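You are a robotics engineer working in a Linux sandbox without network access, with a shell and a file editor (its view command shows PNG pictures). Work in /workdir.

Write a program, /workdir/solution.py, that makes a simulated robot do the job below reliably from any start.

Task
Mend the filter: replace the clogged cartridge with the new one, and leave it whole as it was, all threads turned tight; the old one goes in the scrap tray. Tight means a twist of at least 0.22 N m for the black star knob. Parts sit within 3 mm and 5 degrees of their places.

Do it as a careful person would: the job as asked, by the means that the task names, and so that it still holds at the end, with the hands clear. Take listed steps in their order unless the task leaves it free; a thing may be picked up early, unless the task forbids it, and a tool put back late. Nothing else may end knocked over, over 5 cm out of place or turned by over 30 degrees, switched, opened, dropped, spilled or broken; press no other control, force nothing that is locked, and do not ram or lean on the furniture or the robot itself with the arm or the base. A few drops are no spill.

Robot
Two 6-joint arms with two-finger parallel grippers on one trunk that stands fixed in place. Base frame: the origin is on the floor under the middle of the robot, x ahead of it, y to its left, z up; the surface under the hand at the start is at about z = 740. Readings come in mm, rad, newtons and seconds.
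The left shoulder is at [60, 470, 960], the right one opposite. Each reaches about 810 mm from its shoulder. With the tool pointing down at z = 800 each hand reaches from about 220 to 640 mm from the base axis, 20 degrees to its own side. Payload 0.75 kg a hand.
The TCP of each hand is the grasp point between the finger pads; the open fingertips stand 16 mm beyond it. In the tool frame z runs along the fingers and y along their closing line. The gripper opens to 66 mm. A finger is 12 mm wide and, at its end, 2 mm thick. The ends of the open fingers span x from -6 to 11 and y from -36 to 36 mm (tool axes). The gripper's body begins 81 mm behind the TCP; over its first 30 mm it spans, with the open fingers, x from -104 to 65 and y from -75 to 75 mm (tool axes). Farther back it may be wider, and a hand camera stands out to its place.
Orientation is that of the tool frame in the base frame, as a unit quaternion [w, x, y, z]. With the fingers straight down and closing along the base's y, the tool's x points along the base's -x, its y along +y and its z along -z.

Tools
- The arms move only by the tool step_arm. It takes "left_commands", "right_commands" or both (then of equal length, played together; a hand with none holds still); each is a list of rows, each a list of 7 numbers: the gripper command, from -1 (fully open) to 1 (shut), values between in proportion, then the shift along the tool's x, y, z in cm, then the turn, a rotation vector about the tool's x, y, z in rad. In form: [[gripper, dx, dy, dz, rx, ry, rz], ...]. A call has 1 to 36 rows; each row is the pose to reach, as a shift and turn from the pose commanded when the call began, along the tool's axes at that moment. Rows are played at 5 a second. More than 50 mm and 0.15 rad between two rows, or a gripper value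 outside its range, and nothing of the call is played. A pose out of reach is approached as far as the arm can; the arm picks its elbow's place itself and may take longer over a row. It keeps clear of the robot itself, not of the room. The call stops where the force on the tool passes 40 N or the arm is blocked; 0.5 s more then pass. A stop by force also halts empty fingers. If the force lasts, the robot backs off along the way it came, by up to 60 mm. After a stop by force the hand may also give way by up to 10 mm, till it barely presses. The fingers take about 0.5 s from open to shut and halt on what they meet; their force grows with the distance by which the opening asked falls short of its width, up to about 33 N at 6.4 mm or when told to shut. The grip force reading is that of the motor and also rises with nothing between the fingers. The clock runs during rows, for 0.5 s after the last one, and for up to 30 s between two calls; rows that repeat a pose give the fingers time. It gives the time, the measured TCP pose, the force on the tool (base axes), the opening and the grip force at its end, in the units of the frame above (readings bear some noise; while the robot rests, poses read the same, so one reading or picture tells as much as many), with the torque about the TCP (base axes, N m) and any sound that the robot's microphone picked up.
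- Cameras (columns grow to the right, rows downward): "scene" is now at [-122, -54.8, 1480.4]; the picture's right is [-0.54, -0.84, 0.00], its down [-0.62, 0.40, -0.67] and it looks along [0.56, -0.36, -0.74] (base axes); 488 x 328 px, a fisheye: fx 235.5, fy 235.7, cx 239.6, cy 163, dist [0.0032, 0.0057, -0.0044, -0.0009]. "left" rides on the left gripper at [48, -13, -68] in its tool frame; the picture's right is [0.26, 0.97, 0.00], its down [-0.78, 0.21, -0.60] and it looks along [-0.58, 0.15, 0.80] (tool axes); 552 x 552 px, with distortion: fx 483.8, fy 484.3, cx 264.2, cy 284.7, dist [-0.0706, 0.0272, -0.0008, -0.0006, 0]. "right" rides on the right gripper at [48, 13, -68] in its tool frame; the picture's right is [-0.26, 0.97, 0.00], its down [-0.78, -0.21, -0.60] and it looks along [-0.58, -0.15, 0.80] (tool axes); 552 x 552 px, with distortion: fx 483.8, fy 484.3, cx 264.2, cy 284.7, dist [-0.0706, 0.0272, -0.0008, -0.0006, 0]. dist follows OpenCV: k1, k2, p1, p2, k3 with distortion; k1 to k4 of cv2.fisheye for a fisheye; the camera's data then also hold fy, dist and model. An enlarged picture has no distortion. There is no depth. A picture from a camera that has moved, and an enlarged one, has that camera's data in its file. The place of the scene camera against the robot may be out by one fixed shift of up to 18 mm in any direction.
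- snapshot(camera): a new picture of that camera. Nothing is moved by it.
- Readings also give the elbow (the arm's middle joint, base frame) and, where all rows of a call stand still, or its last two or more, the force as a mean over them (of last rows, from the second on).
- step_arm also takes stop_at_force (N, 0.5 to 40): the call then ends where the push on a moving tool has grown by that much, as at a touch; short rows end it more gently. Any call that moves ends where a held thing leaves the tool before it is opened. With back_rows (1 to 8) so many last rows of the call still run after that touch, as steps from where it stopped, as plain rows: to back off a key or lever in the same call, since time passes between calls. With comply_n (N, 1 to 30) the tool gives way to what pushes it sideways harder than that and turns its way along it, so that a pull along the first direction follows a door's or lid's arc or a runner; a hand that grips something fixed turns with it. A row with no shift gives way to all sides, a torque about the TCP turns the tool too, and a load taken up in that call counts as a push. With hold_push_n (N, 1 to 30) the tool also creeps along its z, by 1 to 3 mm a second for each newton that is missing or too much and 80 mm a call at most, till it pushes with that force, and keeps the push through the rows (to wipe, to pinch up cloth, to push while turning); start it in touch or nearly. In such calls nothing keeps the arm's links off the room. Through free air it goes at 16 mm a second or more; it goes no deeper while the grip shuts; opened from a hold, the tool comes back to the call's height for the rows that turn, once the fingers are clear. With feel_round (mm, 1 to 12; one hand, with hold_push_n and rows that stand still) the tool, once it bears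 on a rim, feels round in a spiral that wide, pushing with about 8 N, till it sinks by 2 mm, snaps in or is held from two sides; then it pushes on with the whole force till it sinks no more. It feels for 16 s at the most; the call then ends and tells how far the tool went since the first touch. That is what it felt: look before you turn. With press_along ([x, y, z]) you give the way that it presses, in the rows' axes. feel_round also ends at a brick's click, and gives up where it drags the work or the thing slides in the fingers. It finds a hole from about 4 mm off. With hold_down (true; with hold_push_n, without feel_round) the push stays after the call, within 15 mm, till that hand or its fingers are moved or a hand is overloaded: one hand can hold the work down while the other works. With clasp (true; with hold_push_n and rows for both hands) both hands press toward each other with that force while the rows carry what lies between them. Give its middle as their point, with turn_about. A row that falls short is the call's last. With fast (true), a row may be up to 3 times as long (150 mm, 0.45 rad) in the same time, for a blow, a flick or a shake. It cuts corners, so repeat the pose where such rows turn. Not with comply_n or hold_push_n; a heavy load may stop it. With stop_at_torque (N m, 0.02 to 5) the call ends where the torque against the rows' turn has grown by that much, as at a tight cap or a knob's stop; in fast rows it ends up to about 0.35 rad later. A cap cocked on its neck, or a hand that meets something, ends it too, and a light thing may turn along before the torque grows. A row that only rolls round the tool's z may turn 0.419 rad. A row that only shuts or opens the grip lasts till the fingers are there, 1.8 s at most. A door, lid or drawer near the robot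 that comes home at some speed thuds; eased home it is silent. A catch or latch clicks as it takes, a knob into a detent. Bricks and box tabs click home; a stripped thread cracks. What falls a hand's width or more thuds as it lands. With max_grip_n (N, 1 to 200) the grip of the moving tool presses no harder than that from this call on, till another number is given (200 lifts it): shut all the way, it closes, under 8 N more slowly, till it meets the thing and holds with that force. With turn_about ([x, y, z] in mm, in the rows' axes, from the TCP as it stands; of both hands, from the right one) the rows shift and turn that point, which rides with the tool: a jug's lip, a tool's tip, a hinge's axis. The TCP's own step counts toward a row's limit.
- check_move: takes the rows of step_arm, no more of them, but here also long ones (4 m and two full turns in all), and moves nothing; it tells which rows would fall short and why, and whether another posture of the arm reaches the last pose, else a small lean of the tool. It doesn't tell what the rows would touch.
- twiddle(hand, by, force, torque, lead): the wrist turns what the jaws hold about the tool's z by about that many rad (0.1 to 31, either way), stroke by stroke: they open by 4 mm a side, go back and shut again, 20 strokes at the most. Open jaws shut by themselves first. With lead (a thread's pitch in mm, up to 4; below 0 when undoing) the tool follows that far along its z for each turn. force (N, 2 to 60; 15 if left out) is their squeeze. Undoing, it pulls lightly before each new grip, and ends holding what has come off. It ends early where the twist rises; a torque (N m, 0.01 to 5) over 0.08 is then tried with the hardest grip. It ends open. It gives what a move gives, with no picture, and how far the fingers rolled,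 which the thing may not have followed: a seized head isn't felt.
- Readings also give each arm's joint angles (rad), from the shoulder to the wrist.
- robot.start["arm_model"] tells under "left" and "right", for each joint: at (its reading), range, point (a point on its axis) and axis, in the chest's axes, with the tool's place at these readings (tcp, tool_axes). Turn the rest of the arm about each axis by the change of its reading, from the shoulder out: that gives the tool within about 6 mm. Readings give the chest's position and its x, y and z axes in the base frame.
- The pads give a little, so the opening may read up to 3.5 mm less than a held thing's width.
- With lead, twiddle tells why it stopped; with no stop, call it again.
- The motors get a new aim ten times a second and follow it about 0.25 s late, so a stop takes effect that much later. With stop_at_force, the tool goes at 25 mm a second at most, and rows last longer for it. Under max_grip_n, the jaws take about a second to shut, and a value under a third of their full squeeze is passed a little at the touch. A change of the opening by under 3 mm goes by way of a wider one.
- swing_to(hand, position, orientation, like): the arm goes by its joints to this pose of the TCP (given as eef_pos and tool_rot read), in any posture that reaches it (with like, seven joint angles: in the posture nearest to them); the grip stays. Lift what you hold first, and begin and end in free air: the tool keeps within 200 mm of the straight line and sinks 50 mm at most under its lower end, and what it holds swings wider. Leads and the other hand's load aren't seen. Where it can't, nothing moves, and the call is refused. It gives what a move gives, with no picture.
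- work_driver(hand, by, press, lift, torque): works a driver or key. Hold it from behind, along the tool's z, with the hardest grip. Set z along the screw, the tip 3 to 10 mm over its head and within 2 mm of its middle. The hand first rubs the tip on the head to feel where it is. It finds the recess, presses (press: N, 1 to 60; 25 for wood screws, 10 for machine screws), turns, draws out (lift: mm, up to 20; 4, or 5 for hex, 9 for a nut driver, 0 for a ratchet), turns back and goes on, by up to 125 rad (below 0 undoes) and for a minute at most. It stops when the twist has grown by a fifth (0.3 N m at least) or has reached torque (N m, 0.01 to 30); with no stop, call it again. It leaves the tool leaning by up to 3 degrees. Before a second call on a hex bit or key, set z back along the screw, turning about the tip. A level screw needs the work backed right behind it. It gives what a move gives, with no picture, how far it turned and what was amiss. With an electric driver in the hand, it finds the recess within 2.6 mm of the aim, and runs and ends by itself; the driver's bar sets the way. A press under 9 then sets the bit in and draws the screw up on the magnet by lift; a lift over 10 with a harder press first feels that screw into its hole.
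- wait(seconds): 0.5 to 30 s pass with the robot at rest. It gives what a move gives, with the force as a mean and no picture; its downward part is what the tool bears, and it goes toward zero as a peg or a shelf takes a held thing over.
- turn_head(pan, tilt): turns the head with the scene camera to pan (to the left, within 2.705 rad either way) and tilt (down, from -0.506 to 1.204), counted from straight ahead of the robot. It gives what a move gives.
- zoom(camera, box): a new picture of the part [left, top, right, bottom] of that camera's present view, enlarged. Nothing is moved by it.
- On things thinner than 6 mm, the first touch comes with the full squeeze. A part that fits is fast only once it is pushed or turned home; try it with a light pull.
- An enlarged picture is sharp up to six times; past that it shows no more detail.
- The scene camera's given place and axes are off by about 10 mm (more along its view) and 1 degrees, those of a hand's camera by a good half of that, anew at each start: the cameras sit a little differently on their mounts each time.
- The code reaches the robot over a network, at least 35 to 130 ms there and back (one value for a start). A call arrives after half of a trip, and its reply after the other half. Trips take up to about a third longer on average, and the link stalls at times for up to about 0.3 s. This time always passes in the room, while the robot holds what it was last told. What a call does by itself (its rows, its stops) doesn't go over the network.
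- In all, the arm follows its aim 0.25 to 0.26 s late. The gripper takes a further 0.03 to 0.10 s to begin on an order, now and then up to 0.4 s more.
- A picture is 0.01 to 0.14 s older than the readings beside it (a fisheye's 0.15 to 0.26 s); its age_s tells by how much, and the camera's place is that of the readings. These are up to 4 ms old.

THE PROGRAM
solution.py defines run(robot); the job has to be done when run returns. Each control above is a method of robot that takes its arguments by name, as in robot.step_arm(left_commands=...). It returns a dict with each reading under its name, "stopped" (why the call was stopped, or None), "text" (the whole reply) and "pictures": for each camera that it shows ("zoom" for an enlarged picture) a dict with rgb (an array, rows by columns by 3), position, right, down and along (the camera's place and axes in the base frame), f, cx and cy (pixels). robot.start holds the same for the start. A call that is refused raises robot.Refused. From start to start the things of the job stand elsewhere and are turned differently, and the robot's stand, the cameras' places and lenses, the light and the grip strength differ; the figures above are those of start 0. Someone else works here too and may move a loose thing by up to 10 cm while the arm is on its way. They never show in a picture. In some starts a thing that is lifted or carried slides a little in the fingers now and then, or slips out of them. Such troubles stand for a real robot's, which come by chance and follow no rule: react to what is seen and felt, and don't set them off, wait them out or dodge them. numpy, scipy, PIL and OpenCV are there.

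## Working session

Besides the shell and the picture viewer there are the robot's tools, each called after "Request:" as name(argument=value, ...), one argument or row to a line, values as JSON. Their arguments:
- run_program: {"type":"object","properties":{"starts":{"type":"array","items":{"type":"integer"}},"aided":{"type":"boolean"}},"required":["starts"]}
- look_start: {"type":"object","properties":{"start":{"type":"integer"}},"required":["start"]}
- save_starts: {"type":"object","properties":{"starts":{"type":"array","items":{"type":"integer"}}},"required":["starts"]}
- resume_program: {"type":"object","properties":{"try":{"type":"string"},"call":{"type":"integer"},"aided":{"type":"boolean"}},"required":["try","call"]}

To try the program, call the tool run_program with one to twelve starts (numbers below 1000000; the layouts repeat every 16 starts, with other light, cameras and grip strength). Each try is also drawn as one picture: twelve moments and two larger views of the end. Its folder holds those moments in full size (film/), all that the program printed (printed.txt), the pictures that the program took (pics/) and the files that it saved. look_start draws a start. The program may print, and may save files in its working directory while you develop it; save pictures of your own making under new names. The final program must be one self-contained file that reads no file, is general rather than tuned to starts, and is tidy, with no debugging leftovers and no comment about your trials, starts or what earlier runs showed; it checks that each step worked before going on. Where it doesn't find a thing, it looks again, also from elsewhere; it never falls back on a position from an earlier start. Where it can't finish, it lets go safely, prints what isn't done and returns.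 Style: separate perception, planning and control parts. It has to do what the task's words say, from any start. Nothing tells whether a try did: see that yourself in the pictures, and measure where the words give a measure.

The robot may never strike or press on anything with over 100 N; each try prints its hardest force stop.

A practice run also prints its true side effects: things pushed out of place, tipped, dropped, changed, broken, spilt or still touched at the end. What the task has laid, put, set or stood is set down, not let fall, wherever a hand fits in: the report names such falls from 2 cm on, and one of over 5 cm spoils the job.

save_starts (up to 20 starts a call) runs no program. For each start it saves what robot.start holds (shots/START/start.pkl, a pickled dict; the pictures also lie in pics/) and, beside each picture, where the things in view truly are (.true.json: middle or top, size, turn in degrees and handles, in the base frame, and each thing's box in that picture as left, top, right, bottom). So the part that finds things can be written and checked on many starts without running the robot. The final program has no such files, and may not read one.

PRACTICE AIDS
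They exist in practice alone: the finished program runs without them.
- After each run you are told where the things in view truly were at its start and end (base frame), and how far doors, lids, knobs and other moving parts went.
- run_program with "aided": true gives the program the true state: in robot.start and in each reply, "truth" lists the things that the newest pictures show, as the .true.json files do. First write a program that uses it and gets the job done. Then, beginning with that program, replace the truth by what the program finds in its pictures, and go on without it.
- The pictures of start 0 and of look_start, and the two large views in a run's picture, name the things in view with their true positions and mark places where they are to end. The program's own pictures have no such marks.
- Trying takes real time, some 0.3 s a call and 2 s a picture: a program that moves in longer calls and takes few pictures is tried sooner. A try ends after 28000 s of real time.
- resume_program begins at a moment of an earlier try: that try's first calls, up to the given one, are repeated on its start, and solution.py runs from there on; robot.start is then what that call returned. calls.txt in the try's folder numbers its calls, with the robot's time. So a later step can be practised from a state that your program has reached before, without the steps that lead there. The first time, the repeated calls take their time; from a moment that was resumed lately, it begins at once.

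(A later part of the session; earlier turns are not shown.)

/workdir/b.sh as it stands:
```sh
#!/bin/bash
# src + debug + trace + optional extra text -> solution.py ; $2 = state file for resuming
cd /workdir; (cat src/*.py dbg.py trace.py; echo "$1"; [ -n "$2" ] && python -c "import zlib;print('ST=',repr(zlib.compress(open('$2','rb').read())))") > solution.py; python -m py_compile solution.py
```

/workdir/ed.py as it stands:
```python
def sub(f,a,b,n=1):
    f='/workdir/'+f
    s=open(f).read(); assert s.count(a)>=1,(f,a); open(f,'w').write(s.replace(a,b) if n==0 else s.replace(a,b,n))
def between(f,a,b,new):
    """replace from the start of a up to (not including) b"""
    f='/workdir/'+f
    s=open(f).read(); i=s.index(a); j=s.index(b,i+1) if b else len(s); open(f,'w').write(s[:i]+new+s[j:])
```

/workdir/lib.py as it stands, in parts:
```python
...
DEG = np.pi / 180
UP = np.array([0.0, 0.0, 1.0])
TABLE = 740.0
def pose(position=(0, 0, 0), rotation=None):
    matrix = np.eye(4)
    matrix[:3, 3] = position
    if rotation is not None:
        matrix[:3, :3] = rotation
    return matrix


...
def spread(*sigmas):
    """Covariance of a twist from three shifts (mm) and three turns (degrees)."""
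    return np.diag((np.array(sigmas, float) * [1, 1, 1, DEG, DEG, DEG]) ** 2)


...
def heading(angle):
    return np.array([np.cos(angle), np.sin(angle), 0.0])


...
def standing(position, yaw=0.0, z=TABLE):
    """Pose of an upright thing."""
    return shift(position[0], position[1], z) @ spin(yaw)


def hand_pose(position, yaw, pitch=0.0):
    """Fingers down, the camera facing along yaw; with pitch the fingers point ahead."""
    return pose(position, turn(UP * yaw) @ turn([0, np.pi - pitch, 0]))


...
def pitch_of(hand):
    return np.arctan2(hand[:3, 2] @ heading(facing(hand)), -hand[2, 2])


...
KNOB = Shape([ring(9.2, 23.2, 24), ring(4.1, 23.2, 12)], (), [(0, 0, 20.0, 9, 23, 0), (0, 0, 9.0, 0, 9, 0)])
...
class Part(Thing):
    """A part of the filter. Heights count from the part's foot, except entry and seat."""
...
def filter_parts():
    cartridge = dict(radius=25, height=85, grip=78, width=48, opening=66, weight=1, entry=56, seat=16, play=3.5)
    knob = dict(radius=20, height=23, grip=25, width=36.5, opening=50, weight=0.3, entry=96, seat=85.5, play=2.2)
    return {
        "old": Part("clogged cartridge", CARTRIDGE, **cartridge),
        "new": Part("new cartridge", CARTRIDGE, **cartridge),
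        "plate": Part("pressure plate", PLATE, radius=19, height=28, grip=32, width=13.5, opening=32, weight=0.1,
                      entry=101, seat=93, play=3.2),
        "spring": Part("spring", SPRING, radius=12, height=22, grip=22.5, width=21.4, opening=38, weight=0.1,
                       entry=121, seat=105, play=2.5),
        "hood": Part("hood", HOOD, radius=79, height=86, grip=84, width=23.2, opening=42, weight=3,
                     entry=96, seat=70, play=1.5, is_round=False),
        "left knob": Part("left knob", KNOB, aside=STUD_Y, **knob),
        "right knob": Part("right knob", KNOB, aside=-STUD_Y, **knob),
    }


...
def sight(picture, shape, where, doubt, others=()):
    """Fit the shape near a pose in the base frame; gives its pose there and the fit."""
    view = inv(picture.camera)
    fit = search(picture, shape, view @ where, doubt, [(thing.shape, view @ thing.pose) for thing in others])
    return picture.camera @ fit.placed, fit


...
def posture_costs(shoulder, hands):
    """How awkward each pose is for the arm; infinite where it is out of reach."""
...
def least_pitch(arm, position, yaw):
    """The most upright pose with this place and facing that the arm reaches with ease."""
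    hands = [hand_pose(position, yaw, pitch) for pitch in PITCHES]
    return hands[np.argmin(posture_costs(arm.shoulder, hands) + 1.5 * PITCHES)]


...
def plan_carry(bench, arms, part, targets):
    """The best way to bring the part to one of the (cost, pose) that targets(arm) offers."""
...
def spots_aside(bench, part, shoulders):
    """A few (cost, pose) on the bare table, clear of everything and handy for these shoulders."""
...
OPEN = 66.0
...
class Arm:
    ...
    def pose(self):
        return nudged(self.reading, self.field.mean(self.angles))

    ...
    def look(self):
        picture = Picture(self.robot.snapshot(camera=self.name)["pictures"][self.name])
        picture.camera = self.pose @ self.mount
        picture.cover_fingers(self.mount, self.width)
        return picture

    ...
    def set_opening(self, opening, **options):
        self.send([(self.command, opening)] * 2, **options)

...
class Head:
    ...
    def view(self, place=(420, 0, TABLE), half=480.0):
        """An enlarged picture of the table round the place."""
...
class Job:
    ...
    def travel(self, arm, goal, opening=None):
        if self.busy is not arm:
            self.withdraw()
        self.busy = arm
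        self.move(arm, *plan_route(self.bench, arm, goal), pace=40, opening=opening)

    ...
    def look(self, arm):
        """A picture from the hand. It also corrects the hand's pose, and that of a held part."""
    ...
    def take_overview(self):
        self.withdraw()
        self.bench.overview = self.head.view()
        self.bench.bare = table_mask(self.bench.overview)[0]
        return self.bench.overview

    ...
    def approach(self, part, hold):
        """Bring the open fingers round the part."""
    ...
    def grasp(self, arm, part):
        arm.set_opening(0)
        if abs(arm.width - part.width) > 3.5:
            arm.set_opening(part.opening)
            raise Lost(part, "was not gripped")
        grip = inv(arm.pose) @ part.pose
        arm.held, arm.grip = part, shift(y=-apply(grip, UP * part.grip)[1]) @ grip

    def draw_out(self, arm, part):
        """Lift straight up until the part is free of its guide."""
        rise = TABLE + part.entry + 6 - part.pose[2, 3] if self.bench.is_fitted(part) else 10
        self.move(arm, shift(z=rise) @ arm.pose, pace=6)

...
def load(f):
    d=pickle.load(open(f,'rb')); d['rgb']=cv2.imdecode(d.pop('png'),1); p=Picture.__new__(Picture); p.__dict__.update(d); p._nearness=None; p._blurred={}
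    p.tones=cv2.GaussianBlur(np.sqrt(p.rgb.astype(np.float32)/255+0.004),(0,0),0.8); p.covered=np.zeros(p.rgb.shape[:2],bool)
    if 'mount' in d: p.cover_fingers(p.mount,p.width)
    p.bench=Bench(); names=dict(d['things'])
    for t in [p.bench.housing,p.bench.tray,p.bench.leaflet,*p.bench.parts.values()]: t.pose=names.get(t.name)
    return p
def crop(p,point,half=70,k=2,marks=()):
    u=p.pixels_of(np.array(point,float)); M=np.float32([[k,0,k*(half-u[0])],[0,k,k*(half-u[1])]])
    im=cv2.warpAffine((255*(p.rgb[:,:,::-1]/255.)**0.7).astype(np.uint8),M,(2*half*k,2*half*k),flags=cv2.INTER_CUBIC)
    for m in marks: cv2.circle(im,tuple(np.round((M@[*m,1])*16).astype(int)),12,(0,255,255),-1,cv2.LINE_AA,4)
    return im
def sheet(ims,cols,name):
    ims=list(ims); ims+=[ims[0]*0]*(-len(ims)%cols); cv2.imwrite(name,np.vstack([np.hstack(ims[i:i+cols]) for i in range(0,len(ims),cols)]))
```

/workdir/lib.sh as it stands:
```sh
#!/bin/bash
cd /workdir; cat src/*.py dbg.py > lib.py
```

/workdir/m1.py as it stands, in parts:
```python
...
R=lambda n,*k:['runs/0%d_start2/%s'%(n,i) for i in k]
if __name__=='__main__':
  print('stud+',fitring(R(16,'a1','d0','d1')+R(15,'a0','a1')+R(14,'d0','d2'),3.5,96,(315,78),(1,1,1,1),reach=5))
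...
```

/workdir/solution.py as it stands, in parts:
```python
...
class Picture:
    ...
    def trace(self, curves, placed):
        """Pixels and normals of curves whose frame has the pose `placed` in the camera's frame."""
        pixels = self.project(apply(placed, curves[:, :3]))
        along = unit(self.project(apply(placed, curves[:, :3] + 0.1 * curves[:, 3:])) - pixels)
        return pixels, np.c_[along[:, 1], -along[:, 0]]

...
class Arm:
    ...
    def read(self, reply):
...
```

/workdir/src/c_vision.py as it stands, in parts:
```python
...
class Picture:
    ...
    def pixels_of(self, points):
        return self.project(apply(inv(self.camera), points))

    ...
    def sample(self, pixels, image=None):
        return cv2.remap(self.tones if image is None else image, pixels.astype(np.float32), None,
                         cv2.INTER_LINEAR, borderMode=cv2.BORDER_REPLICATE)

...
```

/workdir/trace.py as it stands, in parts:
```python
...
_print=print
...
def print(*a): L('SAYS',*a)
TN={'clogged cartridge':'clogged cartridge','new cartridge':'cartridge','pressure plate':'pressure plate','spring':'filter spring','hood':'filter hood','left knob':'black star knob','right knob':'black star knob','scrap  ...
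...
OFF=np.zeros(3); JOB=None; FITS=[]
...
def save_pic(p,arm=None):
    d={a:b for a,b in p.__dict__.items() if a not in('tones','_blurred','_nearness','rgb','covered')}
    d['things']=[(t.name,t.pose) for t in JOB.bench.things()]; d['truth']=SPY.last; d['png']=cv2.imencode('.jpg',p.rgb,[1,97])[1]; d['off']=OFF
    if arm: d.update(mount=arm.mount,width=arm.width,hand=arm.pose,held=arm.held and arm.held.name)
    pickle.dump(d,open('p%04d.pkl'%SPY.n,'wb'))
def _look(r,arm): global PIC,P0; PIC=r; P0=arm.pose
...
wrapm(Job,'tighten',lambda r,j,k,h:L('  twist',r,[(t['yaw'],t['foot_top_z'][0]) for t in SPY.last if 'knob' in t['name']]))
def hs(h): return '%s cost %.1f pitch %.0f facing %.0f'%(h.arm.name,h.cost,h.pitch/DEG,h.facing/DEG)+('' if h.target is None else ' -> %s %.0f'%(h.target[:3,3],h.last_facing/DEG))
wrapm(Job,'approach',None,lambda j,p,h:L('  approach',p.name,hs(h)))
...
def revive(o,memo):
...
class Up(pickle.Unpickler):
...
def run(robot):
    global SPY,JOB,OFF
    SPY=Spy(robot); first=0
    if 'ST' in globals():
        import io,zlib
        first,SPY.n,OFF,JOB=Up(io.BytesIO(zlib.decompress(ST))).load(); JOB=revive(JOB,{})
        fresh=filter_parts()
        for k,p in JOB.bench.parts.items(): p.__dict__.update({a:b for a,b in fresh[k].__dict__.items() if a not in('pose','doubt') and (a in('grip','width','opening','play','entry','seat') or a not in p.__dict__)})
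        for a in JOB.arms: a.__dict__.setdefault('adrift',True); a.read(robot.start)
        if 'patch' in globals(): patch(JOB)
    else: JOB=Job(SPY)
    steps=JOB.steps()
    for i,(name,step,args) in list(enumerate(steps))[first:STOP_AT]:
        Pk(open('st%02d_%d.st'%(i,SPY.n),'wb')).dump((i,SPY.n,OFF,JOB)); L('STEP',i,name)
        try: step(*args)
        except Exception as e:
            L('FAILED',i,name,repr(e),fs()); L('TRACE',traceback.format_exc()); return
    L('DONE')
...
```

```bash
cd /workdir; mkdir -p keep; cat src/*.py > keep/v1.py; for s in 8 15; do grep -n -B4 -A4 'left the tool\|slipped' runs/027_start$s/log.txt | cut -c1-170 | head -14; echo; done; echo slides; for f in runs/02[67]_*/log.txt; do grep -h ' grip ' $f | awk -v f=$f '{ if (match($0,/\[[^]]*\]/)) { s=substr($0,RSTART+1,RLENGTH-2); n=split(s,a," "); if (a[1]^2+a[2]^2+a[3]^2>6 || a[5]^2>4) print substr(f,6,11),$0 } }' | cut -c1-150; done; for f in runs/02[67]_*/log.txt; do echo $f $(grep -c 'push 1.0' $f) $(grep twist $f | awk '{print $4}'); done
cat > t9.py <<'EOF'
from lib import *
import glob
ims=[]
for s,name in ((8,'black star knob'),(15,'pressure plate')):
    fs=sorted(glob.glob(f'runs/027_start{s}/p0*.pkl'))
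    for f in ([f for f in fs if 90<int(f[-8:-4])<97] if s==8 else fs[-5:-1]):
        p=load(f); t=[t for t in p.truth if t['name']==name]
        if not t: continue
        t=min(t,key=lambda t:t['centre'][2]); print(f,p.rgb.shape,t)
        ims.append(crop(p,np.array(t['centre'])+p.off,half=80,k=2))
sheet(ims,4,'tmp/a.png')
EOF
./lib.sh; python t9.py
```

```text
31-  84  221    spot left knob 0.54/123/2 0.64/36/1 [415.9 134.7  87.5] hand [-0.4 -3.   2. ] err [0.9 3.1 2. ] tilt 0
32-  86  224   grasped 36.2
33-  87  226    push -1.0 miss [ 0.7 -0.6 -0.1] F [ 2.9 -2.4 -0.6] err [1.7 2.4 1.9] tilt 1
34-  88  229   set down left cost 2.1 pitch 0 facing -90 -> [320. 240. 740.] -45
35:  89  231    STOP stopped in row 8 (left hand): the held thing left the tool; the commanded pose is now the measured one
36-  89  231    HEARD heard: thud
37:  89  231 SAYS Looking again: the left knob slipped out of the fingers.
38-  93  236   found left knob 0.72/36/2 [373.3 158.5 740. ] err [ 5.3  1.8 -8.5] tilt 180
39-  93  236   approach left knob left cost 4.3 pitch 20 facing -60 -> [320. 240. 740.] -38
40-  95  241 SAYS Looking again: the left knob is not where it was.
41-  98  246   found left knob 0.19/31/5 0.69/36/2 [373.3 158.5 740. ] err [ 5.3  1.9 -8.5] tilt 180

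125- 194  535   approach pressure plate right cost 1.3 pitch 0 facing 52 -> [313.8  19.7 833. ] 60
126- 197  544    spot pressure plate 0.88/26/0 0.72/76/0 [ 300.5 -280.7    0.4] hand [-0.2 -0.3 45.2] err [-4.4 -0.3  0.4] tilt 0
127- 200  549    spot pressure plate 0.00/0/0 0.82/61/0 [ 300.4 -280.6    0.2] hand [ 0.5 -0.1  0.5] err [-4.4 -0.2  0.2] tilt 0
128- 201  550   grasped 14.5
129: 203  556    STOP stopped in row 16 (right hand): the held thing left the tool; the commanded pose is now the measured one
130: 203  556 SAYS Looking again: the pressure plate slipped out of the fingers.
131- 211  562 FAILED 8 fit the pressure plate Trouble('the pressure plate cannot be found') 0.41/79/0 0.38/79/0
132- 211  562 TRACE Traceback (most recent call last):
133-  File "solution.py", line 1534, in bring
134-    (self.insert if leg == "filter" else self.set_down)(part, hold)
--
144-  File "solution.py", line 1275, in move
145-    self.check(arm)
146-    ~~~~~~~~~~^^^^^

slides
027_start10  215  558    grip 0.48/44/10 0.82/44/0 [-0.1 -0.   3.6 -0.1 -0.7 -0. ] w 14.4 err [-0.8  0.7  0.3] tilt 0
027_start10  361  884    grip 0.44/36/35 0.83/36/0 [ 0.2 -0.1  2.8  0.2  1.5 -0. ] w 35.5 err [-0.   0.4  1.5] tilt 0
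027_start12  171  497    grip 0.30/105/1 0.63/101/3 [-0.5  0.2 -2.4 -0.1 -0.2 -0. ] w 47.3 err [0.3 0.2 0.4] tilt 0
027_start14  281  716    grip 0.19/36/0 0.83/36/1 [-0.   0.  -0.4  0.3 -2.4  0. ] w 37.2 err [1.  0.1 0.5] tilt 1
027_start14  342  909    grip 0.33/36/1 0.81/36/1 [-0.1 -0.1  0.3 -0.1 -2.1  0. ] w 37.0 err [-1.9  0.4 -0.4] tilt 1
027_start19  265  751    grip 0.60/57/2 0.87/53/4 [  2.1  -0.2   4.3  -1.3 -11.2   0.1] w 20.9 err [ 0.5 -0.4 -5.2] tilt 0
027_start19  310  829    grip 0.39/114/7 0.83/107/2 [-0.5  0.  -0.5  0.   3.4 -0.5] w 23.3 err [ 0.2  0.7 -0. ] tilt 3
027_start22  148  456    grip 0.65/51/8 0.87/47/4 [-1.7 -1.3  2.9  0.8 -6.8  0. ] w 21.2 err [ 1.9  3.7 -3. ] tilt 0
027_start9/  162  470    grip 0.87/46/43 0.91/47/0 [-0.3  0.   3.4  0.3 -0.5 -0. ] w 14.6 err [-2.5  0.5  0.5] tilt 0
027_start9/  217  570    grip 0.80/49/24 0.90/49/1 [ 0.1  0.   5.7  0.3  0.2 -0. ] w 14.6 err [-0.8  0.1 -0.5] tilt 1
runs/026_start5/log.txt 6 0.53 0.47
runs/027_start10/log.txt 8 0.48 0.45
runs/027_start12/log.txt 6 0.45 0.48
runs/027_start14/log.txt 6 0.5 0.46
runs/027_start15/log.txt 1
runs/027_start16/log.txt 6 0.45 0.54
runs/027_start19/log.txt 9 0.09 0.6 0.59
runs/027_start20/log.txt 7 0.45 0.77
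runs/027_start22/log.txt 6 0.47 0.5
runs/027_start29/log.txt 7 0.55 0.51
runs/027_start7/log.txt 6 0.32 0.46 0.49
runs/027_start8/log.txt 0
runs/027_start9/log.txt 6 0.46 0.49
runs/027_start8/p0092.pkl (488, 488, 3) {'name': 'black star knob', 'centre': [368.0, 153.0, 760.0], 'size': [38.0, 37.0, 23.0], 'yaw': 123.0, 'tilt': 180, 'foot_top_z': [748.0, 771.0]}
runs/027_start8/p0093.pkl (488, 488, 3) {'name': 'black star knob', 'centre': [368.0, 153.0, 760.0], 'size': [38.0, 37.0, 23.0], 'yaw': 123.0, 'tilt': 180, 'foot_top_z': [748.0, 771.0]}
runs/027_start8/p0095.pkl (552, 552, 3) {'name': 'black star knob', 'centre': [368.0, 153.0, 760.0], 'size': [38.0, 37.0, 23.0], 'yaw': 123.0, 'tilt': 180, 'foot_top_z': [748.0, 771.0]}
runs/027_start15/p0207.pkl (488, 488, 3) {'name': 'pressure plate', 'centre': [288.0, -137.0, 754.0], 'size': [38.0, 38.0, 28.0], 'yaw': -144.0, 'tilt': 128, 'foot_top_z': [728.0, 779.0]}
runs/027_start15/p0208.pkl (488, 488, 3) {'name': 'pressure plate', 'centre': [288.0, -137.0, 754.0], 'size': [38.0, 38.0, 28.0], 'yaw': -144.0, 'tilt': 128, 'foot_top_z': [728.0, 779.0]}
runs/027_start15/p0209.pkl (488, 488, 3) {'name': 'pressure plate', 'centre': [288.0, -137.0, 754.0], 'size': [38.0, 38.0, 28.0], 'yaw': -144.0, 'tilt': 128, 'foot_top_z': [728.0, 779.0]}
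runs/027_start15/p0210.pkl (488, 488, 3) {'name': 'pressure plate', 'centre': [288.0, -137.0, 754.0], 'size': [38.0, 38.0, 28.0], 'yaw': -144.0, 'tilt': 128, 'foot_top_z': [728.0, 779.0]}
```

View /workdir/tmp/a.png

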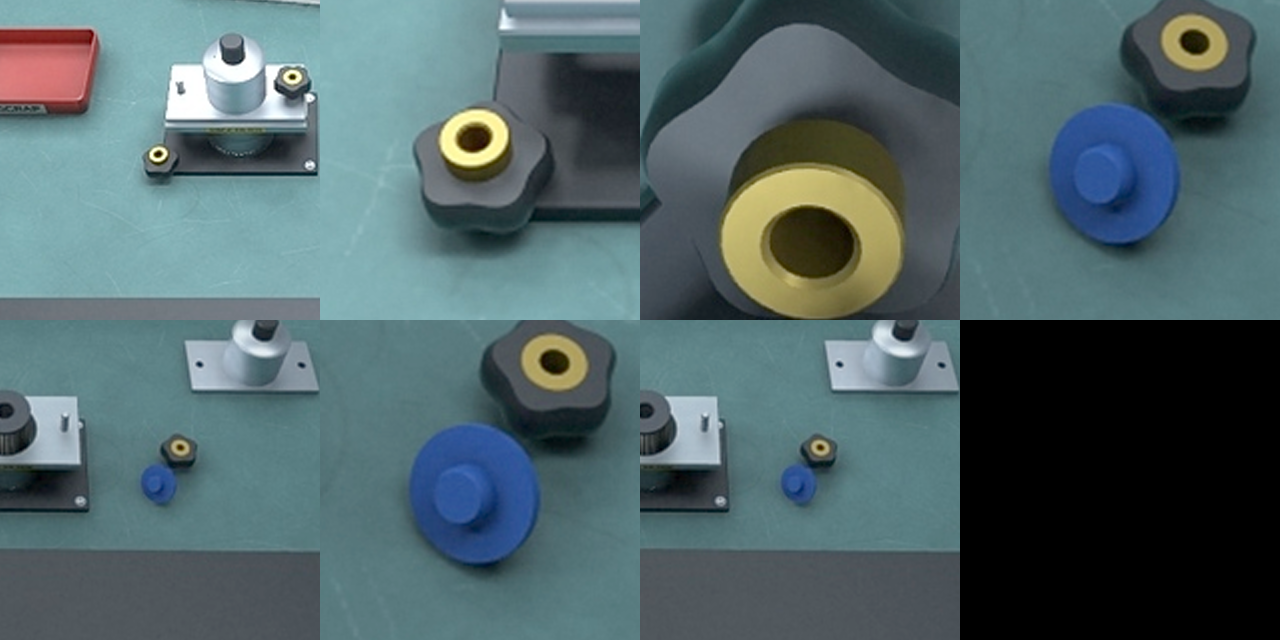

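```bash
cd /workdir
cat > drop1.py <<'EOF'
def truth_of(part,near):
    c=[t for t in SPY.last if t['name']==TN[part.name]]
    return min(c,key=lambda t:norm(np.array(t['centre'])+OFF-near)) if c else None
def patch(job):
    global STOP_AT
    STOP_AT=0; b=job.bench; rng=np.random.default_rng(SPY.n)
    for key in ('left knob','right knob','plate','spring','new','hood'):
      try:
        part=b.parts[key]; hold=plan_carry(b,job.arms,part,lambda arm:spots_aside(b,part,[arm.shoulder])); arm=hold.arm
        job.approach(part,hold); job.grasp(arm,part); job.draw_out(arm,part)
        for _ in range(200):
            r=rng.uniform(30,170) if key!='hood' else rng.uniform(190,260)
            at=b.housing.pose[:3,3]+r*heading(rng.uniform(-3.2,3.2))+UP*(rng.uniform(125,150)+part.grip)
            goal=hand_pose(at,np.arctan2(*(at-arm.shoulder)[1::-1])+rng.uniform(-.6,.6),rng.uniform(0,75)*DEG)
            if 300<at[0]<500 and posture_costs(arm.shoulder,[goal])[0]<1: break
        job.travel(arm,goal); arm.held=None; arm.set_opening(OPEN); SPY.wait(seconds=2); part.pose=None
        job.take_overview(); n0=SPY.n; t=truth_of(part,at*[1,1,0]+[0,0,760])
        if 'knob' in key:
            o=b.parts['right knob' if key=='left knob' else 'left knob']
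            t=max([t for t in SPY.last if t['name']==TN[part.name]],key=lambda t:norm(np.array(t['centre'])+OFF-o.pose[:3,3]))
        c=np.array(t['centre'])+OFF; _print(key,'from',at,'pitch %.0f'%(pitch_of(goal)/DEG),'->',t['centre'],t['tilt'])
        job.head.view(c,130); ns=[n0,SPY.n]
        arm=min(job.arms,key=lambda a:norm(c-a.shoulder)); out=np.arctan2(*(c-arm.shoulder)[1::-1])
        for h,y in ((max(c[2]+90,TABLE+150),out-.7),(max(c[2]+65,TABLE+125),out+.7)):
            job.travel(arm,least_pitch(arm,[c[0],c[1],h],y),OPEN); job.look(arm); ns.append(SPY.n)
        part.pose=standing(c,0,t['centre'][2]-part.height/2)
        open('drops.txt','a').write(repr((key,t,ns))+'\n')
      except Exception as e: _print(key,repr(e)[:100])
EOF
./b.sh "$(cat drop1.py)" runs/027_start9/st07_*.st; ls runs/027_start{9,10,12,14,16,22}/st07*
```

```text
runs/027_start10/st07_179.st
runs/027_start12/st07_178.st
runs/027_start14/st07_174.st
runs/027_start16/st07_206.st
runs/027_start22/st07_198.st
runs/027_start9/st07_185.st
```

Request:
resume_program(
  try="027_start9",
  call=185,
  aided=true,
)

```text
start 9: the program ran to its end; ended at 725 s after 104 calls; force stops 0; side effects: none; picture: runs/028_start9/film.png
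truly, at the start (base frame, mm): cartridge middle [418.0, -181.0, 782.0], turned -9.0 degrees; filter hood middle [365.0, -30.0, 853.0], turned -90.0 degrees; black star knob middle [365.0, 28.0, 830.0], turned -90.0 degrees; black star knob middle [365.0, -88.0, 830.0], turned -90.0 degrees; scrap top [445.0, 220.0, 744.0], turned -90.0 degrees; scrap tray middle [445.0, 220.0, 755.0], turned -90.0 degrees; leaflet middle [723.0, -34.0, 873.0], turned -90.0 degrees
truly, at the end (base frame, mm): cartridge middle [446.0, -71.0, 765.0], turned -13.0 degrees; filter spring middle [613.0, 121.0, 751.0], turned -155.0 degrees; filter hood middle [380.0, -177.0, 783.0], turned 15.0 degrees; black star knob middle [512.0, -59.0, 755.0], turned -100.0 degrees; black star knob middle [253.0, 91.0, 752.0], turned 20.0 degrees; clogged cartridge middle [445.0, 219.0, 786.0], turned -60.0 degrees; scrap top [445.0, 220.0, 744.0], turned -90.0 degrees; leaflet middle [723.0, -34.0, 873.0], turned -90.0 degrees; scrap tray middle [445.0, 220.0, 755.0], turned -90.0 degrees
left knob from [428.4 -18.8 899. ] pitch 24 -> [504.0, -64.0, 755.0] 42
right knob from [314.1 -38.4 897.6] pitch 18 -> [253.0, 91.0, 752.0] 180
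234    HEARD heard: thud
plate Lost('the pressure plate slipped out of the fingers')
spring from [382.5  27.8 901.5] pitch 36 -> [613.0, 121.0, 751.0] 90
264    HEARD heard: thud
new from [ 421.6 -150.6  961.6] pitch 18 -> [447.0, -74.0, 765.0] 90
281    HEARD heard: thud
hood from [ 397.9 -224.2  961.6] pitch 49 -> [380.0, -177.0, 783.0] 0
289 DONE
```

Request:
resume_program(
  try="028_start9",
  call=185,
  aided=true,
)

```text
start 9: the program ran to its end; ended at 747 s after 115 calls; force stops 0; side effects: fl hood is still touched; picture: runs/029_start9/film.png
truly, at the start (base frame, mm): cartridge middle [418.0, -181.0, 782.0], turned -9.0 degrees; filter hood middle [365.0, -30.0, 853.0], turned -90.0 degrees; black star knob middle [365.0, 28.0, 830.0], turned -90.0 degrees; black star knob middle [365.0, -88.0, 830.0], turned -90.0 degrees; scrap top [445.0, 220.0, 744.0], turned -90.0 degrees; scrap tray middle [445.0, 220.0, 755.0], turned -90.0 degrees; leaflet middle [723.0, -34.0, 873.0], turned -90.0 degrees
truly, at the end (base frame, mm): cartridge middle [464.0, -21.0, 765.0], turned -179.0 degrees; pressure plate middle [365.0, -46.0, 799.0], turned 43.0 degrees; filter spring middle [420.0, 113.0, 751.0], turned -35.0 degrees; filter hood middle [348.0, -320.0, 776.0], turned -144.0 degrees; black star knob middle [604.0, 146.0, 752.0], turned -57.0 degrees; clogged cartridge middle [445.0, 219.0, 786.0], turned -60.0 degrees; scrap top [445.0, 220.0, 744.0], turned -90.0 degrees
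left knob from [428.4 -18.8 899. ] pitch 24 -> [604.0, 146.0, 752.0] 180
214    HEARD heard: thud
right knob from [314.1 -38.4 897.6] pitch 18 -> [211.0, 54.0, 755.0] 39
plate from [329.5 -80.6 919.5] pitch 69 -> [365.0, -46.0, 799.0] 59
spring from [382.5  27.8 901.5] pitch 36 -> [420.0, 113.0, 751.0] 0
275    HEARD heard: thud
new from [ 421.6 -150.6  961.6] pitch 18 -> [441.0, -128.0, 786.0] 12
hood from [ 397.9 -224.2  961.6] pitch 49 -> [339.0, -317.0, 775.0] 127
300 DONE
```

```bash
cd /workdir; grep -B3 -A2 'left the tool' runs/028_start9/log.txt | cut -c1-160; ls runs/028_start9/*.pkl | tr '\n' ' ' | sed 's/runs.028_start9.//g'; cat runs/028_start9/drops.txt | cut -c1-220
```

```text
 226  597    spot pressure plate 0.76/75/0 [ 280.7 -319.9    0.2] hand [-1.2  0.5 46.2] err [-2.6  0.   0.2] tilt 0
 229  601    spot pressure plate 0.00/0/0 0.80/60/0 [ 280.9 -319.7    0.2] hand [-0.4 -0.1  1.4] err [-2.4  0.1  0.2] tilt 0
 232  606   grasped 14.6
 234  611    STOP stopped in row 13 (right hand): the held thing left the tool; the commanded pose is now the measured one
 234  611    HEARD heard: thud
 234  611   approach spring right cost 3.4 pitch 0 facing 90 -> [ 280. -200.  740.] 82
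p0187.pkl p0190.pkl p0197.pkl p0198.pkl p0200.pkl p0202.pkl p0204.pkl p0207.pkl p0218.pkl p0219.pkl p0221.pkl p0223.pkl p0226.pkl p0229.pkl p0237.pkl p0240.pkl p0247.pkl p0248.pkl p0250.pkl p0252.pkl p0255.pkl p0258.pkl p0267.pkl p0268.pkl p0270.pkl p0272.pkl p0274.pkl p0277.pkl p0284.pkl p0285.pkl p0287.pkl p0289.pkl ('left knob', {'name': 'black star knob', 'centre': [504.0, -64.0, 755.0], 'size': [38.0, 37.0, 23.0], 'yaw': -61.0, 'tilt': 42, 'foot_top_z': [729.0, 781.0]}, [197, 198, 200, 202])
('right knob', {'name': 'black star knob', 'centre': [253.0, 91.0, 752.0], 'size': [38.0, 37.0, 23.0], 'yaw': 20.0, 'tilt': 180, 'foot_top_z': [740.0, 763.0]}, [218, 219, 221, 223])
('spring', {'name': 'filter spring', 'centre': [613.0, 121.0, 751.0], 'size': [23.0, 23.0, 22.0], 'yaw': -155.0, 'tilt': 90, 'foot_top_z': [737.0, 765.0]}, [247, 248, 250, 252])
('new', {'name': 'cartridge', 'centre': [447.0, -74.0, 765.0], 'size': [50.0, 50.0, 85.0], 'yaw': -13.0, 'tilt': 90, 'foot_top_z': [731.0, 799.0]}, [267, 268, 270, 272])
('hood', {'name': 'filter hood', 'centre': [380.0, -177.0, 783.0], 'size': [142.0, 72.0, 86.0], 'yaw': 15.0, 'tilt': 0, 'foot_top_z': [740.0, 826.0]}, [284, 285, 287, 289])
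```

```bash
cd /workdir; cat > b.sh <<'EOF'
#!/bin/bash
# src + debug + trace + optional extra text -> solution.py ; $2... = state files for resuming (the one matching robot.start is used)
cd /workdir; x="$1"; shift; (cat src/*.py dbg.py trace.py; echo "$x"; [ -n "$1" ] && python -c "import zlib,sys;print('ST=',repr([zlib.compress(open(f,'rb').read()) for f in sys.argv[1:]]))" "$@") > solution.py; python -m py_compile solution.py
EOF
python - <<'EOF'
from ed import *
sub('trace.py',"first,SPY.n,OFF,JOB=Up(io.BytesIO(zlib.decompress(ST))).load(); JOB=revive(JOB,{})",
"first,SPY.n,OFF,JOB=min((Up(io.BytesIO(zlib.decompress(s))).load() for s in ST),key=lambda e:sum(norm(a.reading[:3,3]-robot.start[a.name+'_eef_pos']) for a in e[3].arms)); JOB=revive(JOB,{})")
EOF
./b.sh "$(cat drop1.py)" runs/027_start{10,12,14,16,22}/st07*; ls -la solution.py
```

```text
-rw-r--r-- 1 agent agent 2149895 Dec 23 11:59 solution.py
```

Request:
resume_program(
  try="027_start10",
  call=179,
  aided=true,
)

```text
start 10: the program ran to its end; ended at 718 s after 111 calls; force stops 0; side effects: none; picture: runs/030_start10/film.png
truly, at the start (base frame, mm): cartridge middle [513.0, -220.0, 782.0], turned -23.0 degrees; filter hood middle [365.0, -30.0, 853.0], turned -90.0 degrees; black star knob middle [365.0, 28.0, 830.0], turned -90.0 degrees; black star knob middle [365.0, -88.0, 830.0], turned -90.0 degrees; scrap top [445.0, 220.0, 744.0], turned -90.0 degrees; scrap tray middle [445.0, 220.0, 755.0], turned -90.0 degrees; leaflet middle [648.0, 107.0, 873.0], turned -88.0 degrees
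truly, at the end (base frame, mm): cartridge middle [509.0, -116.0, 782.0], turned -18.0 degrees; pressure plate middle [296.0, 151.0, 754.0], turned 99.0 degrees; filter spring middle [327.0, 145.0, 751.0], turned -172.0 degrees; filter hood middle [533.0, -239.0, 783.0], turned -91.0 degrees; black star knob middle [586.0, -529.0, 755.0], turned 163.0 degrees; black star knob middle [508.0, -67.0, 752.0], turned 149.0 degrees; clogged cartridge middle [443.0, 220.0, 786.0], turned -64.0 degrees; scrap top [445.0, 220.0, 744.0], turned -90.0 degrees; leaflet middle [648.0, 107.0, 873.0], turned -88.0 degrees
left knob from [382.2 -82.5 912. ] pitch 72 -> [586.0, -529.0, 755.0] 40
208    HEARD heard: thud
right knob from [467.8 -89.1 895.5] pitch 68 -> [508.0, -67.0, 752.0] 0
plate from [320.6 -51.4 917.7] pitch 6 -> [296.0, 151.0, 754.0] 0
246    HEARD heard: thud
spring from [383.5  48.7 903.4] pitch 26 -> [327.0, 145.0, 751.0] 90
265    HEARD heard: thud
new from [ 467.9 -138.4  954.7] pitch 16 -> [509.0, -116.0, 782.0] 0
282    HEARD heard: thud
hood from [ 441.7 -246.1  967.2] pitch 54 -> [533.0, -239.0, 783.0] 0
290 DONE
```

Request:
resume_program(
  try="027_start12",
  call=178,
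  aided=true,
)

```text
start 12: the program ran to its end; ended at 720 s after 102 calls; force stops 0; side effects: fl hood is still touched; picture: runs/031_start12/film.png
truly, at the start (base frame, mm): cartridge middle [472.0, -285.0, 782.0], turned 54.0 degrees; filter hood middle [365.0, 20.0, 853.0], turned -90.0 degrees; black star knob middle [365.0, 78.0, 830.0], turned -90.0 degrees; black star knob middle [365.0, -38.0, 830.0], turned -90.0 degrees; scrap top [445.0, 270.0, 744.0], turned -90.0 degrees; scrap tray middle [445.0, 270.0, 755.0], turned -90.0 degrees; leaflet middle [692.0, -47.0, 873.0], turned -78.0 degrees
truly, at the end (base frame, mm): cartridge middle [369.0, -126.0, 765.0], turned -44.0 degrees; pressure plate middle [479.0, 224.0, 758.0], turned 132.0 degrees; filter spring middle [444.0, -74.0, 751.0], turned -9.0 degrees; filter hood middle [293.0, 356.0, 794.0], turned -90.0 degrees; black star knob middle [438.0, 115.0, 752.0], turned 49.0 degrees; black star knob middle [368.0, 268.0, 752.0], turned 55.0 degrees; clogged cartridge middle [441.0, 269.0, 786.0], turned -68.0 degrees; scrap top [446.0, 270.0, 744.0], turned -90.0 degrees; scrap tray middle [446.0, 270.0, 755.0], turned -90.0 degrees
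left knob from [332.7 127.6 908.5] pitch 18 -> [438.0, 115.0, 752.0] 0
205    HEARD heard: thud
right knob from [383.6 116.3 904.4] pitch 69 -> [368.0, 268.0, 752.0] 180
223    HEARD heard: thud
plate from [407.3  48.8 917.4] pitch 61 -> [479.0, 224.0, 758.0] 0
245    HEARD heard: thud
spring from [455.8   8.9 890.6] pitch 52 -> [444.0, -74.0, 751.0] 90
new from [355.2 -66.  950.6] pitch 38 -> [369.0, -126.0, 765.0] 90
hood Trouble('the left arm cannot reach [398. 235. 950.]')
280 DONE
```

Request:
resume_program(
  try="027_start14",
  call=174,
  aided=true,
)

```text
start 14: the program ran to its end; ended at 714 s after 96 calls; force stops 0; side effects: none; picture: runs/032_start14/film.png
truly, at the start (base frame, mm): cartridge middle [361.0, -263.0, 782.0], turned -127.0 degrees; filter hood middle [315.0, 20.0, 853.0], turned -90.0 degrees; black star knob middle [315.0, 78.0, 830.0], turned -90.0 degrees; black star knob middle [315.0, -38.0, 830.0], turned -90.0 degrees; scrap top [395.0, 270.0, 744.0], turned -90.0 degrees; scrap tray middle [395.0, 270.0, 755.0], turned -90.0 degrees; leaflet middle [595.0, -100.0, 873.0], turned -69.0 degrees
truly, at the end (base frame, mm): cartridge middle [325.0, -118.0, 765.0], turned -72.0 degrees; pressure plate middle [439.0, -88.0, 754.0], turned -68.0 degrees; filter hood middle [296.0, 280.0, 775.0], turned -82.0 degrees; black star knob middle [254.0, 225.0, 752.0], turned 18.0 degrees; black star knob middle [475.0, -74.0, 761.0], turned -89.0 degrees; clogged cartridge middle [408.0, 270.0, 786.0], turned -66.0 degrees; scrap top [395.0, 270.0, 744.0], turned -90.0 degrees; scrap tray middle [395.0, 270.0, 755.0], turned -90.0 degrees
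left knob Lost('the left knob is not where it was')
186    HEARD heard: thud
right knob from [ 404.  -112.8  899.6] pitch 69 -> [474.0, -74.0, 761.0] 130
204    HEARD heard: thud
plate from [377.2 -94.4 914.8] pitch 34 -> [390.0, -107.0, 754.0] 0
spring Trouble('the right arm cannot reach [401. -85. 904.]')
241    HEARD heard: thud
new from [ 340.3 -128.1  950.2] pitch 30 -> [325.0, -118.0, 765.0] 90
hood from [340.6 277.7 955.4] pitch 69 -> [296.0, 280.0, 775.0] 128
270 DONE
```

Request:
resume_program(
  try="027_start22",
  call=198,
  aided=true,
)

```text
start 22: the program ran to its end; ended at 728 s after 112 calls; force stops 0; side effects: none; picture: runs/033_start22/film.png
truly, at the start (base frame, mm): cartridge middle [302.0, -198.0, 782.0], turned 92.0 degrees; filter hood middle [415.0, -30.0, 853.0], turned -90.0 degrees; black star knob middle [415.0, 28.0, 830.0], turned -90.0 degrees; black star knob middle [415.0, -88.0, 830.0], turned -90.0 degrees; scrap top [495.0, 220.0, 744.0], turned -90.0 degrees; leaflet middle [619.0, -136.0, 873.0], turned -81.0 degrees; scrap tray middle [495.0, 220.0, 755.0], turned -90.0 degrees
truly, at the end (base frame, mm): cartridge middle [485.0, 8.0, 767.0], turned 2.0 degrees; filter hood middle [333.0, 243.0, 783.0], turned 1.0 degrees; black star knob middle [362.0, 91.0, 752.0], turned 174.0 degrees; black star knob middle [459.0, -124.0, 752.0], turned -104.0 degrees; clogged cartridge middle [496.0, 220.0, 786.0], turned -67.0 degrees; scrap top [495.0, 220.0, 744.0], turned -90.0 degrees
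209    HEARD heard: thud
left knob from [344.6  92.3 892.2] pitch 59 -> [362.0, 91.0, 752.0] 0
231    HEARD heard: thud
right knob from [ 449.5 -145.6  906.1] pitch 40 -> [459.0, -124.0, 752.0] 0
248    HEARD heard: thud
plate from [457.3 -66.  898.3] pitch 10 -> [491.0, -57.0, 754.0] 0
spring from [378.4 -32.7 895.3] pitch 11 -> [390.0, 18.0, 821.0] 180
new from [409.4   3.5 947.4] pitch 41 -> [485.0, 8.0, 767.0] 94
hood from [334.1 153.5 949. ] pitch 46 -> [333.0, 243.0, 783.0] 0
310 DONE
```

```bash
cd /workdir
cat > drops.py <<'EOF'
from lib import *
import glob
DROPS=[]
for f in sorted(glob.glob('runs/0*/drops.txt')):
    for l in open(f):
        key,t,ns=eval(l); DROPS.append((key,t,[f[:-9]+'p%04d.pkl'%n for n in ns]))
DROPS.sort(key=lambda d:d[0].split()[-1])
def truth(p,t):
    c=[u for u in p.truth if u['name']==t['name']]
    return min(c,key=lambda u:norm(np.subtract(u['centre'],t['centre']))) if c else t
if __name__=='__main__':
  for name,keys in (('a',('left knob','right knob','plate')),('b',('spring','new','hood'))):
    ims=[]
    for i,(key,t,fs) in enumerate(DROPS):
        if key not in keys: continue
        for f in fs[1:]:
            p=load(f); c=np.array(truth(p,t)['centre'])+p.off
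            half=int(0.85*max(t['size'])*p.focal[0]/norm(c-p.camera[:3,3]))+8
            im=cv2.resize(crop(p,c,half,2),(160,160),interpolation=cv2.INTER_AREA); cv2.putText(im,'%d %d'%(i,t['tilt']),(2,12),0,.45,(0,255,255)); ims.append(im)
    sheet(ims,9,f'tmp/{name}.png')
EOF
python drops.py
```

```text
(no output)
```

View /workdir/tmp/a.png

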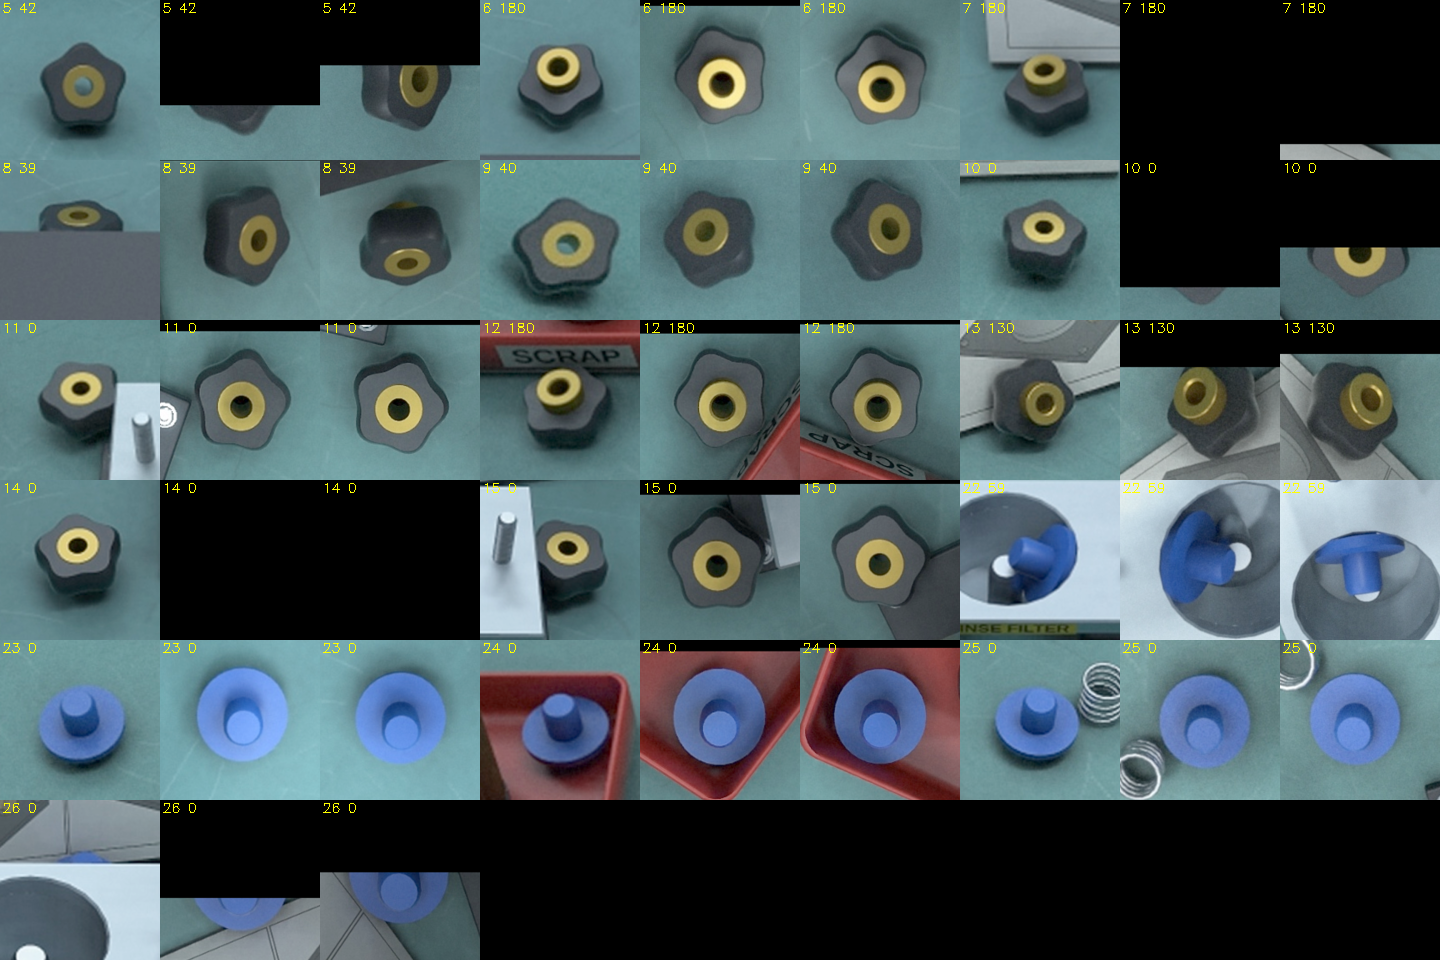

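View /workdir/tmp/b.png

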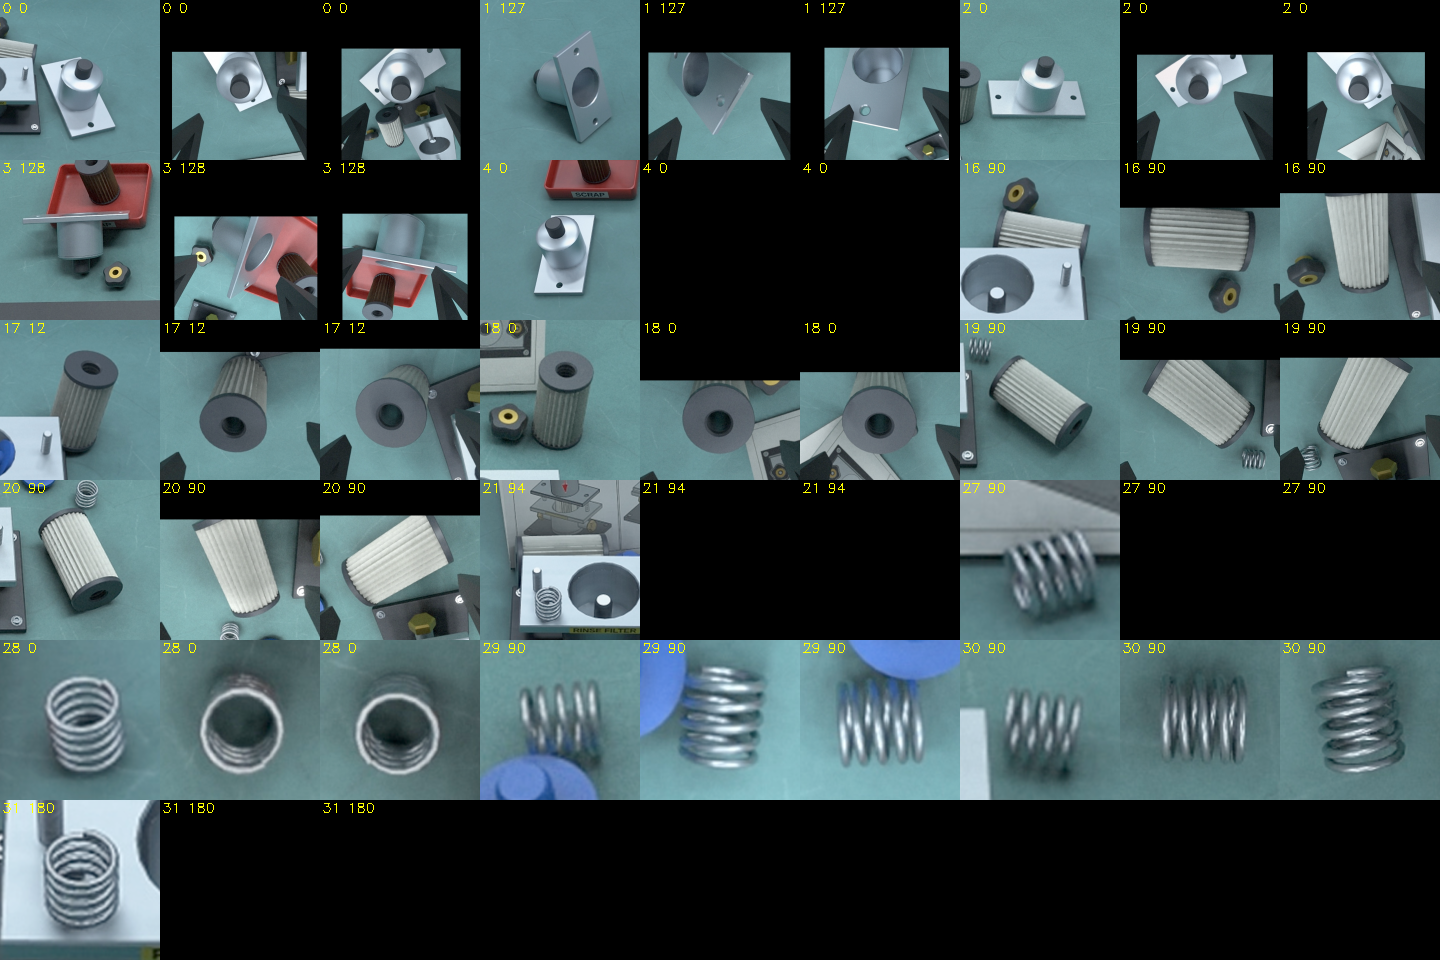

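```bash
cd /workdir
cat > t10.py <<'EOF'
from drops import *
from scipy.optimize import minimize
import pickle
print(np.round(pickle.load(open(glob.glob('shots/*/start.pkl')[0],'rb'))['arm_model']['left']['range'],2).tolist())
# star: rectify the top plane and read the outline
ims=[]
for i,k,z in ((11,2,23),(15,3,23),(6,3,9)):
    key,t,fs=DROPS[i]; p=load(fs[k]); c=np.array(truth(p,t)['centre'])+p.off
    w,f=sight(p,KNOB,standing(c),spread(4,4,.5,.3,.3,.1)); 
    g=np.mgrid[-25:25:.125,-25:25:.125].transpose(1,2,0); P=np.dstack([g+w[:2,3],np.full(g.shape[:2],TABLE+(23 if z==23 else 14))])
    im=(255*p.sample(p.pixels_of(P))[:,:,::-1]**1.2).clip(0,255).astype(np.uint8).copy()
    for r in (15,17,19): cv2.circle(im,(200,200),r*8,(0,255,255),1)
    ims.append(im)
for i,k in ((30,2),(30,3),(29,3)):
    key,t,fs=DROPS[i]; p=load(fs[k]); c=np.array(truth(p,t)['centre'])+p.off
    half=int(16*p.focal[0]/norm(c-p.camera[:3,3])); ims.append(cv2.resize(crop(p,c,half,4),(400,400)))
sheet(ims,3,'tmp/a.png')
EOF
python t10.py
```

```text
[[-3.05, 3.05], [-1.82, 1.22], [0.0, 0.0], [0.03, 3.11], [-3.05, 3.05], [-1.83, 2.2], [-3.05, 3.05]]
```

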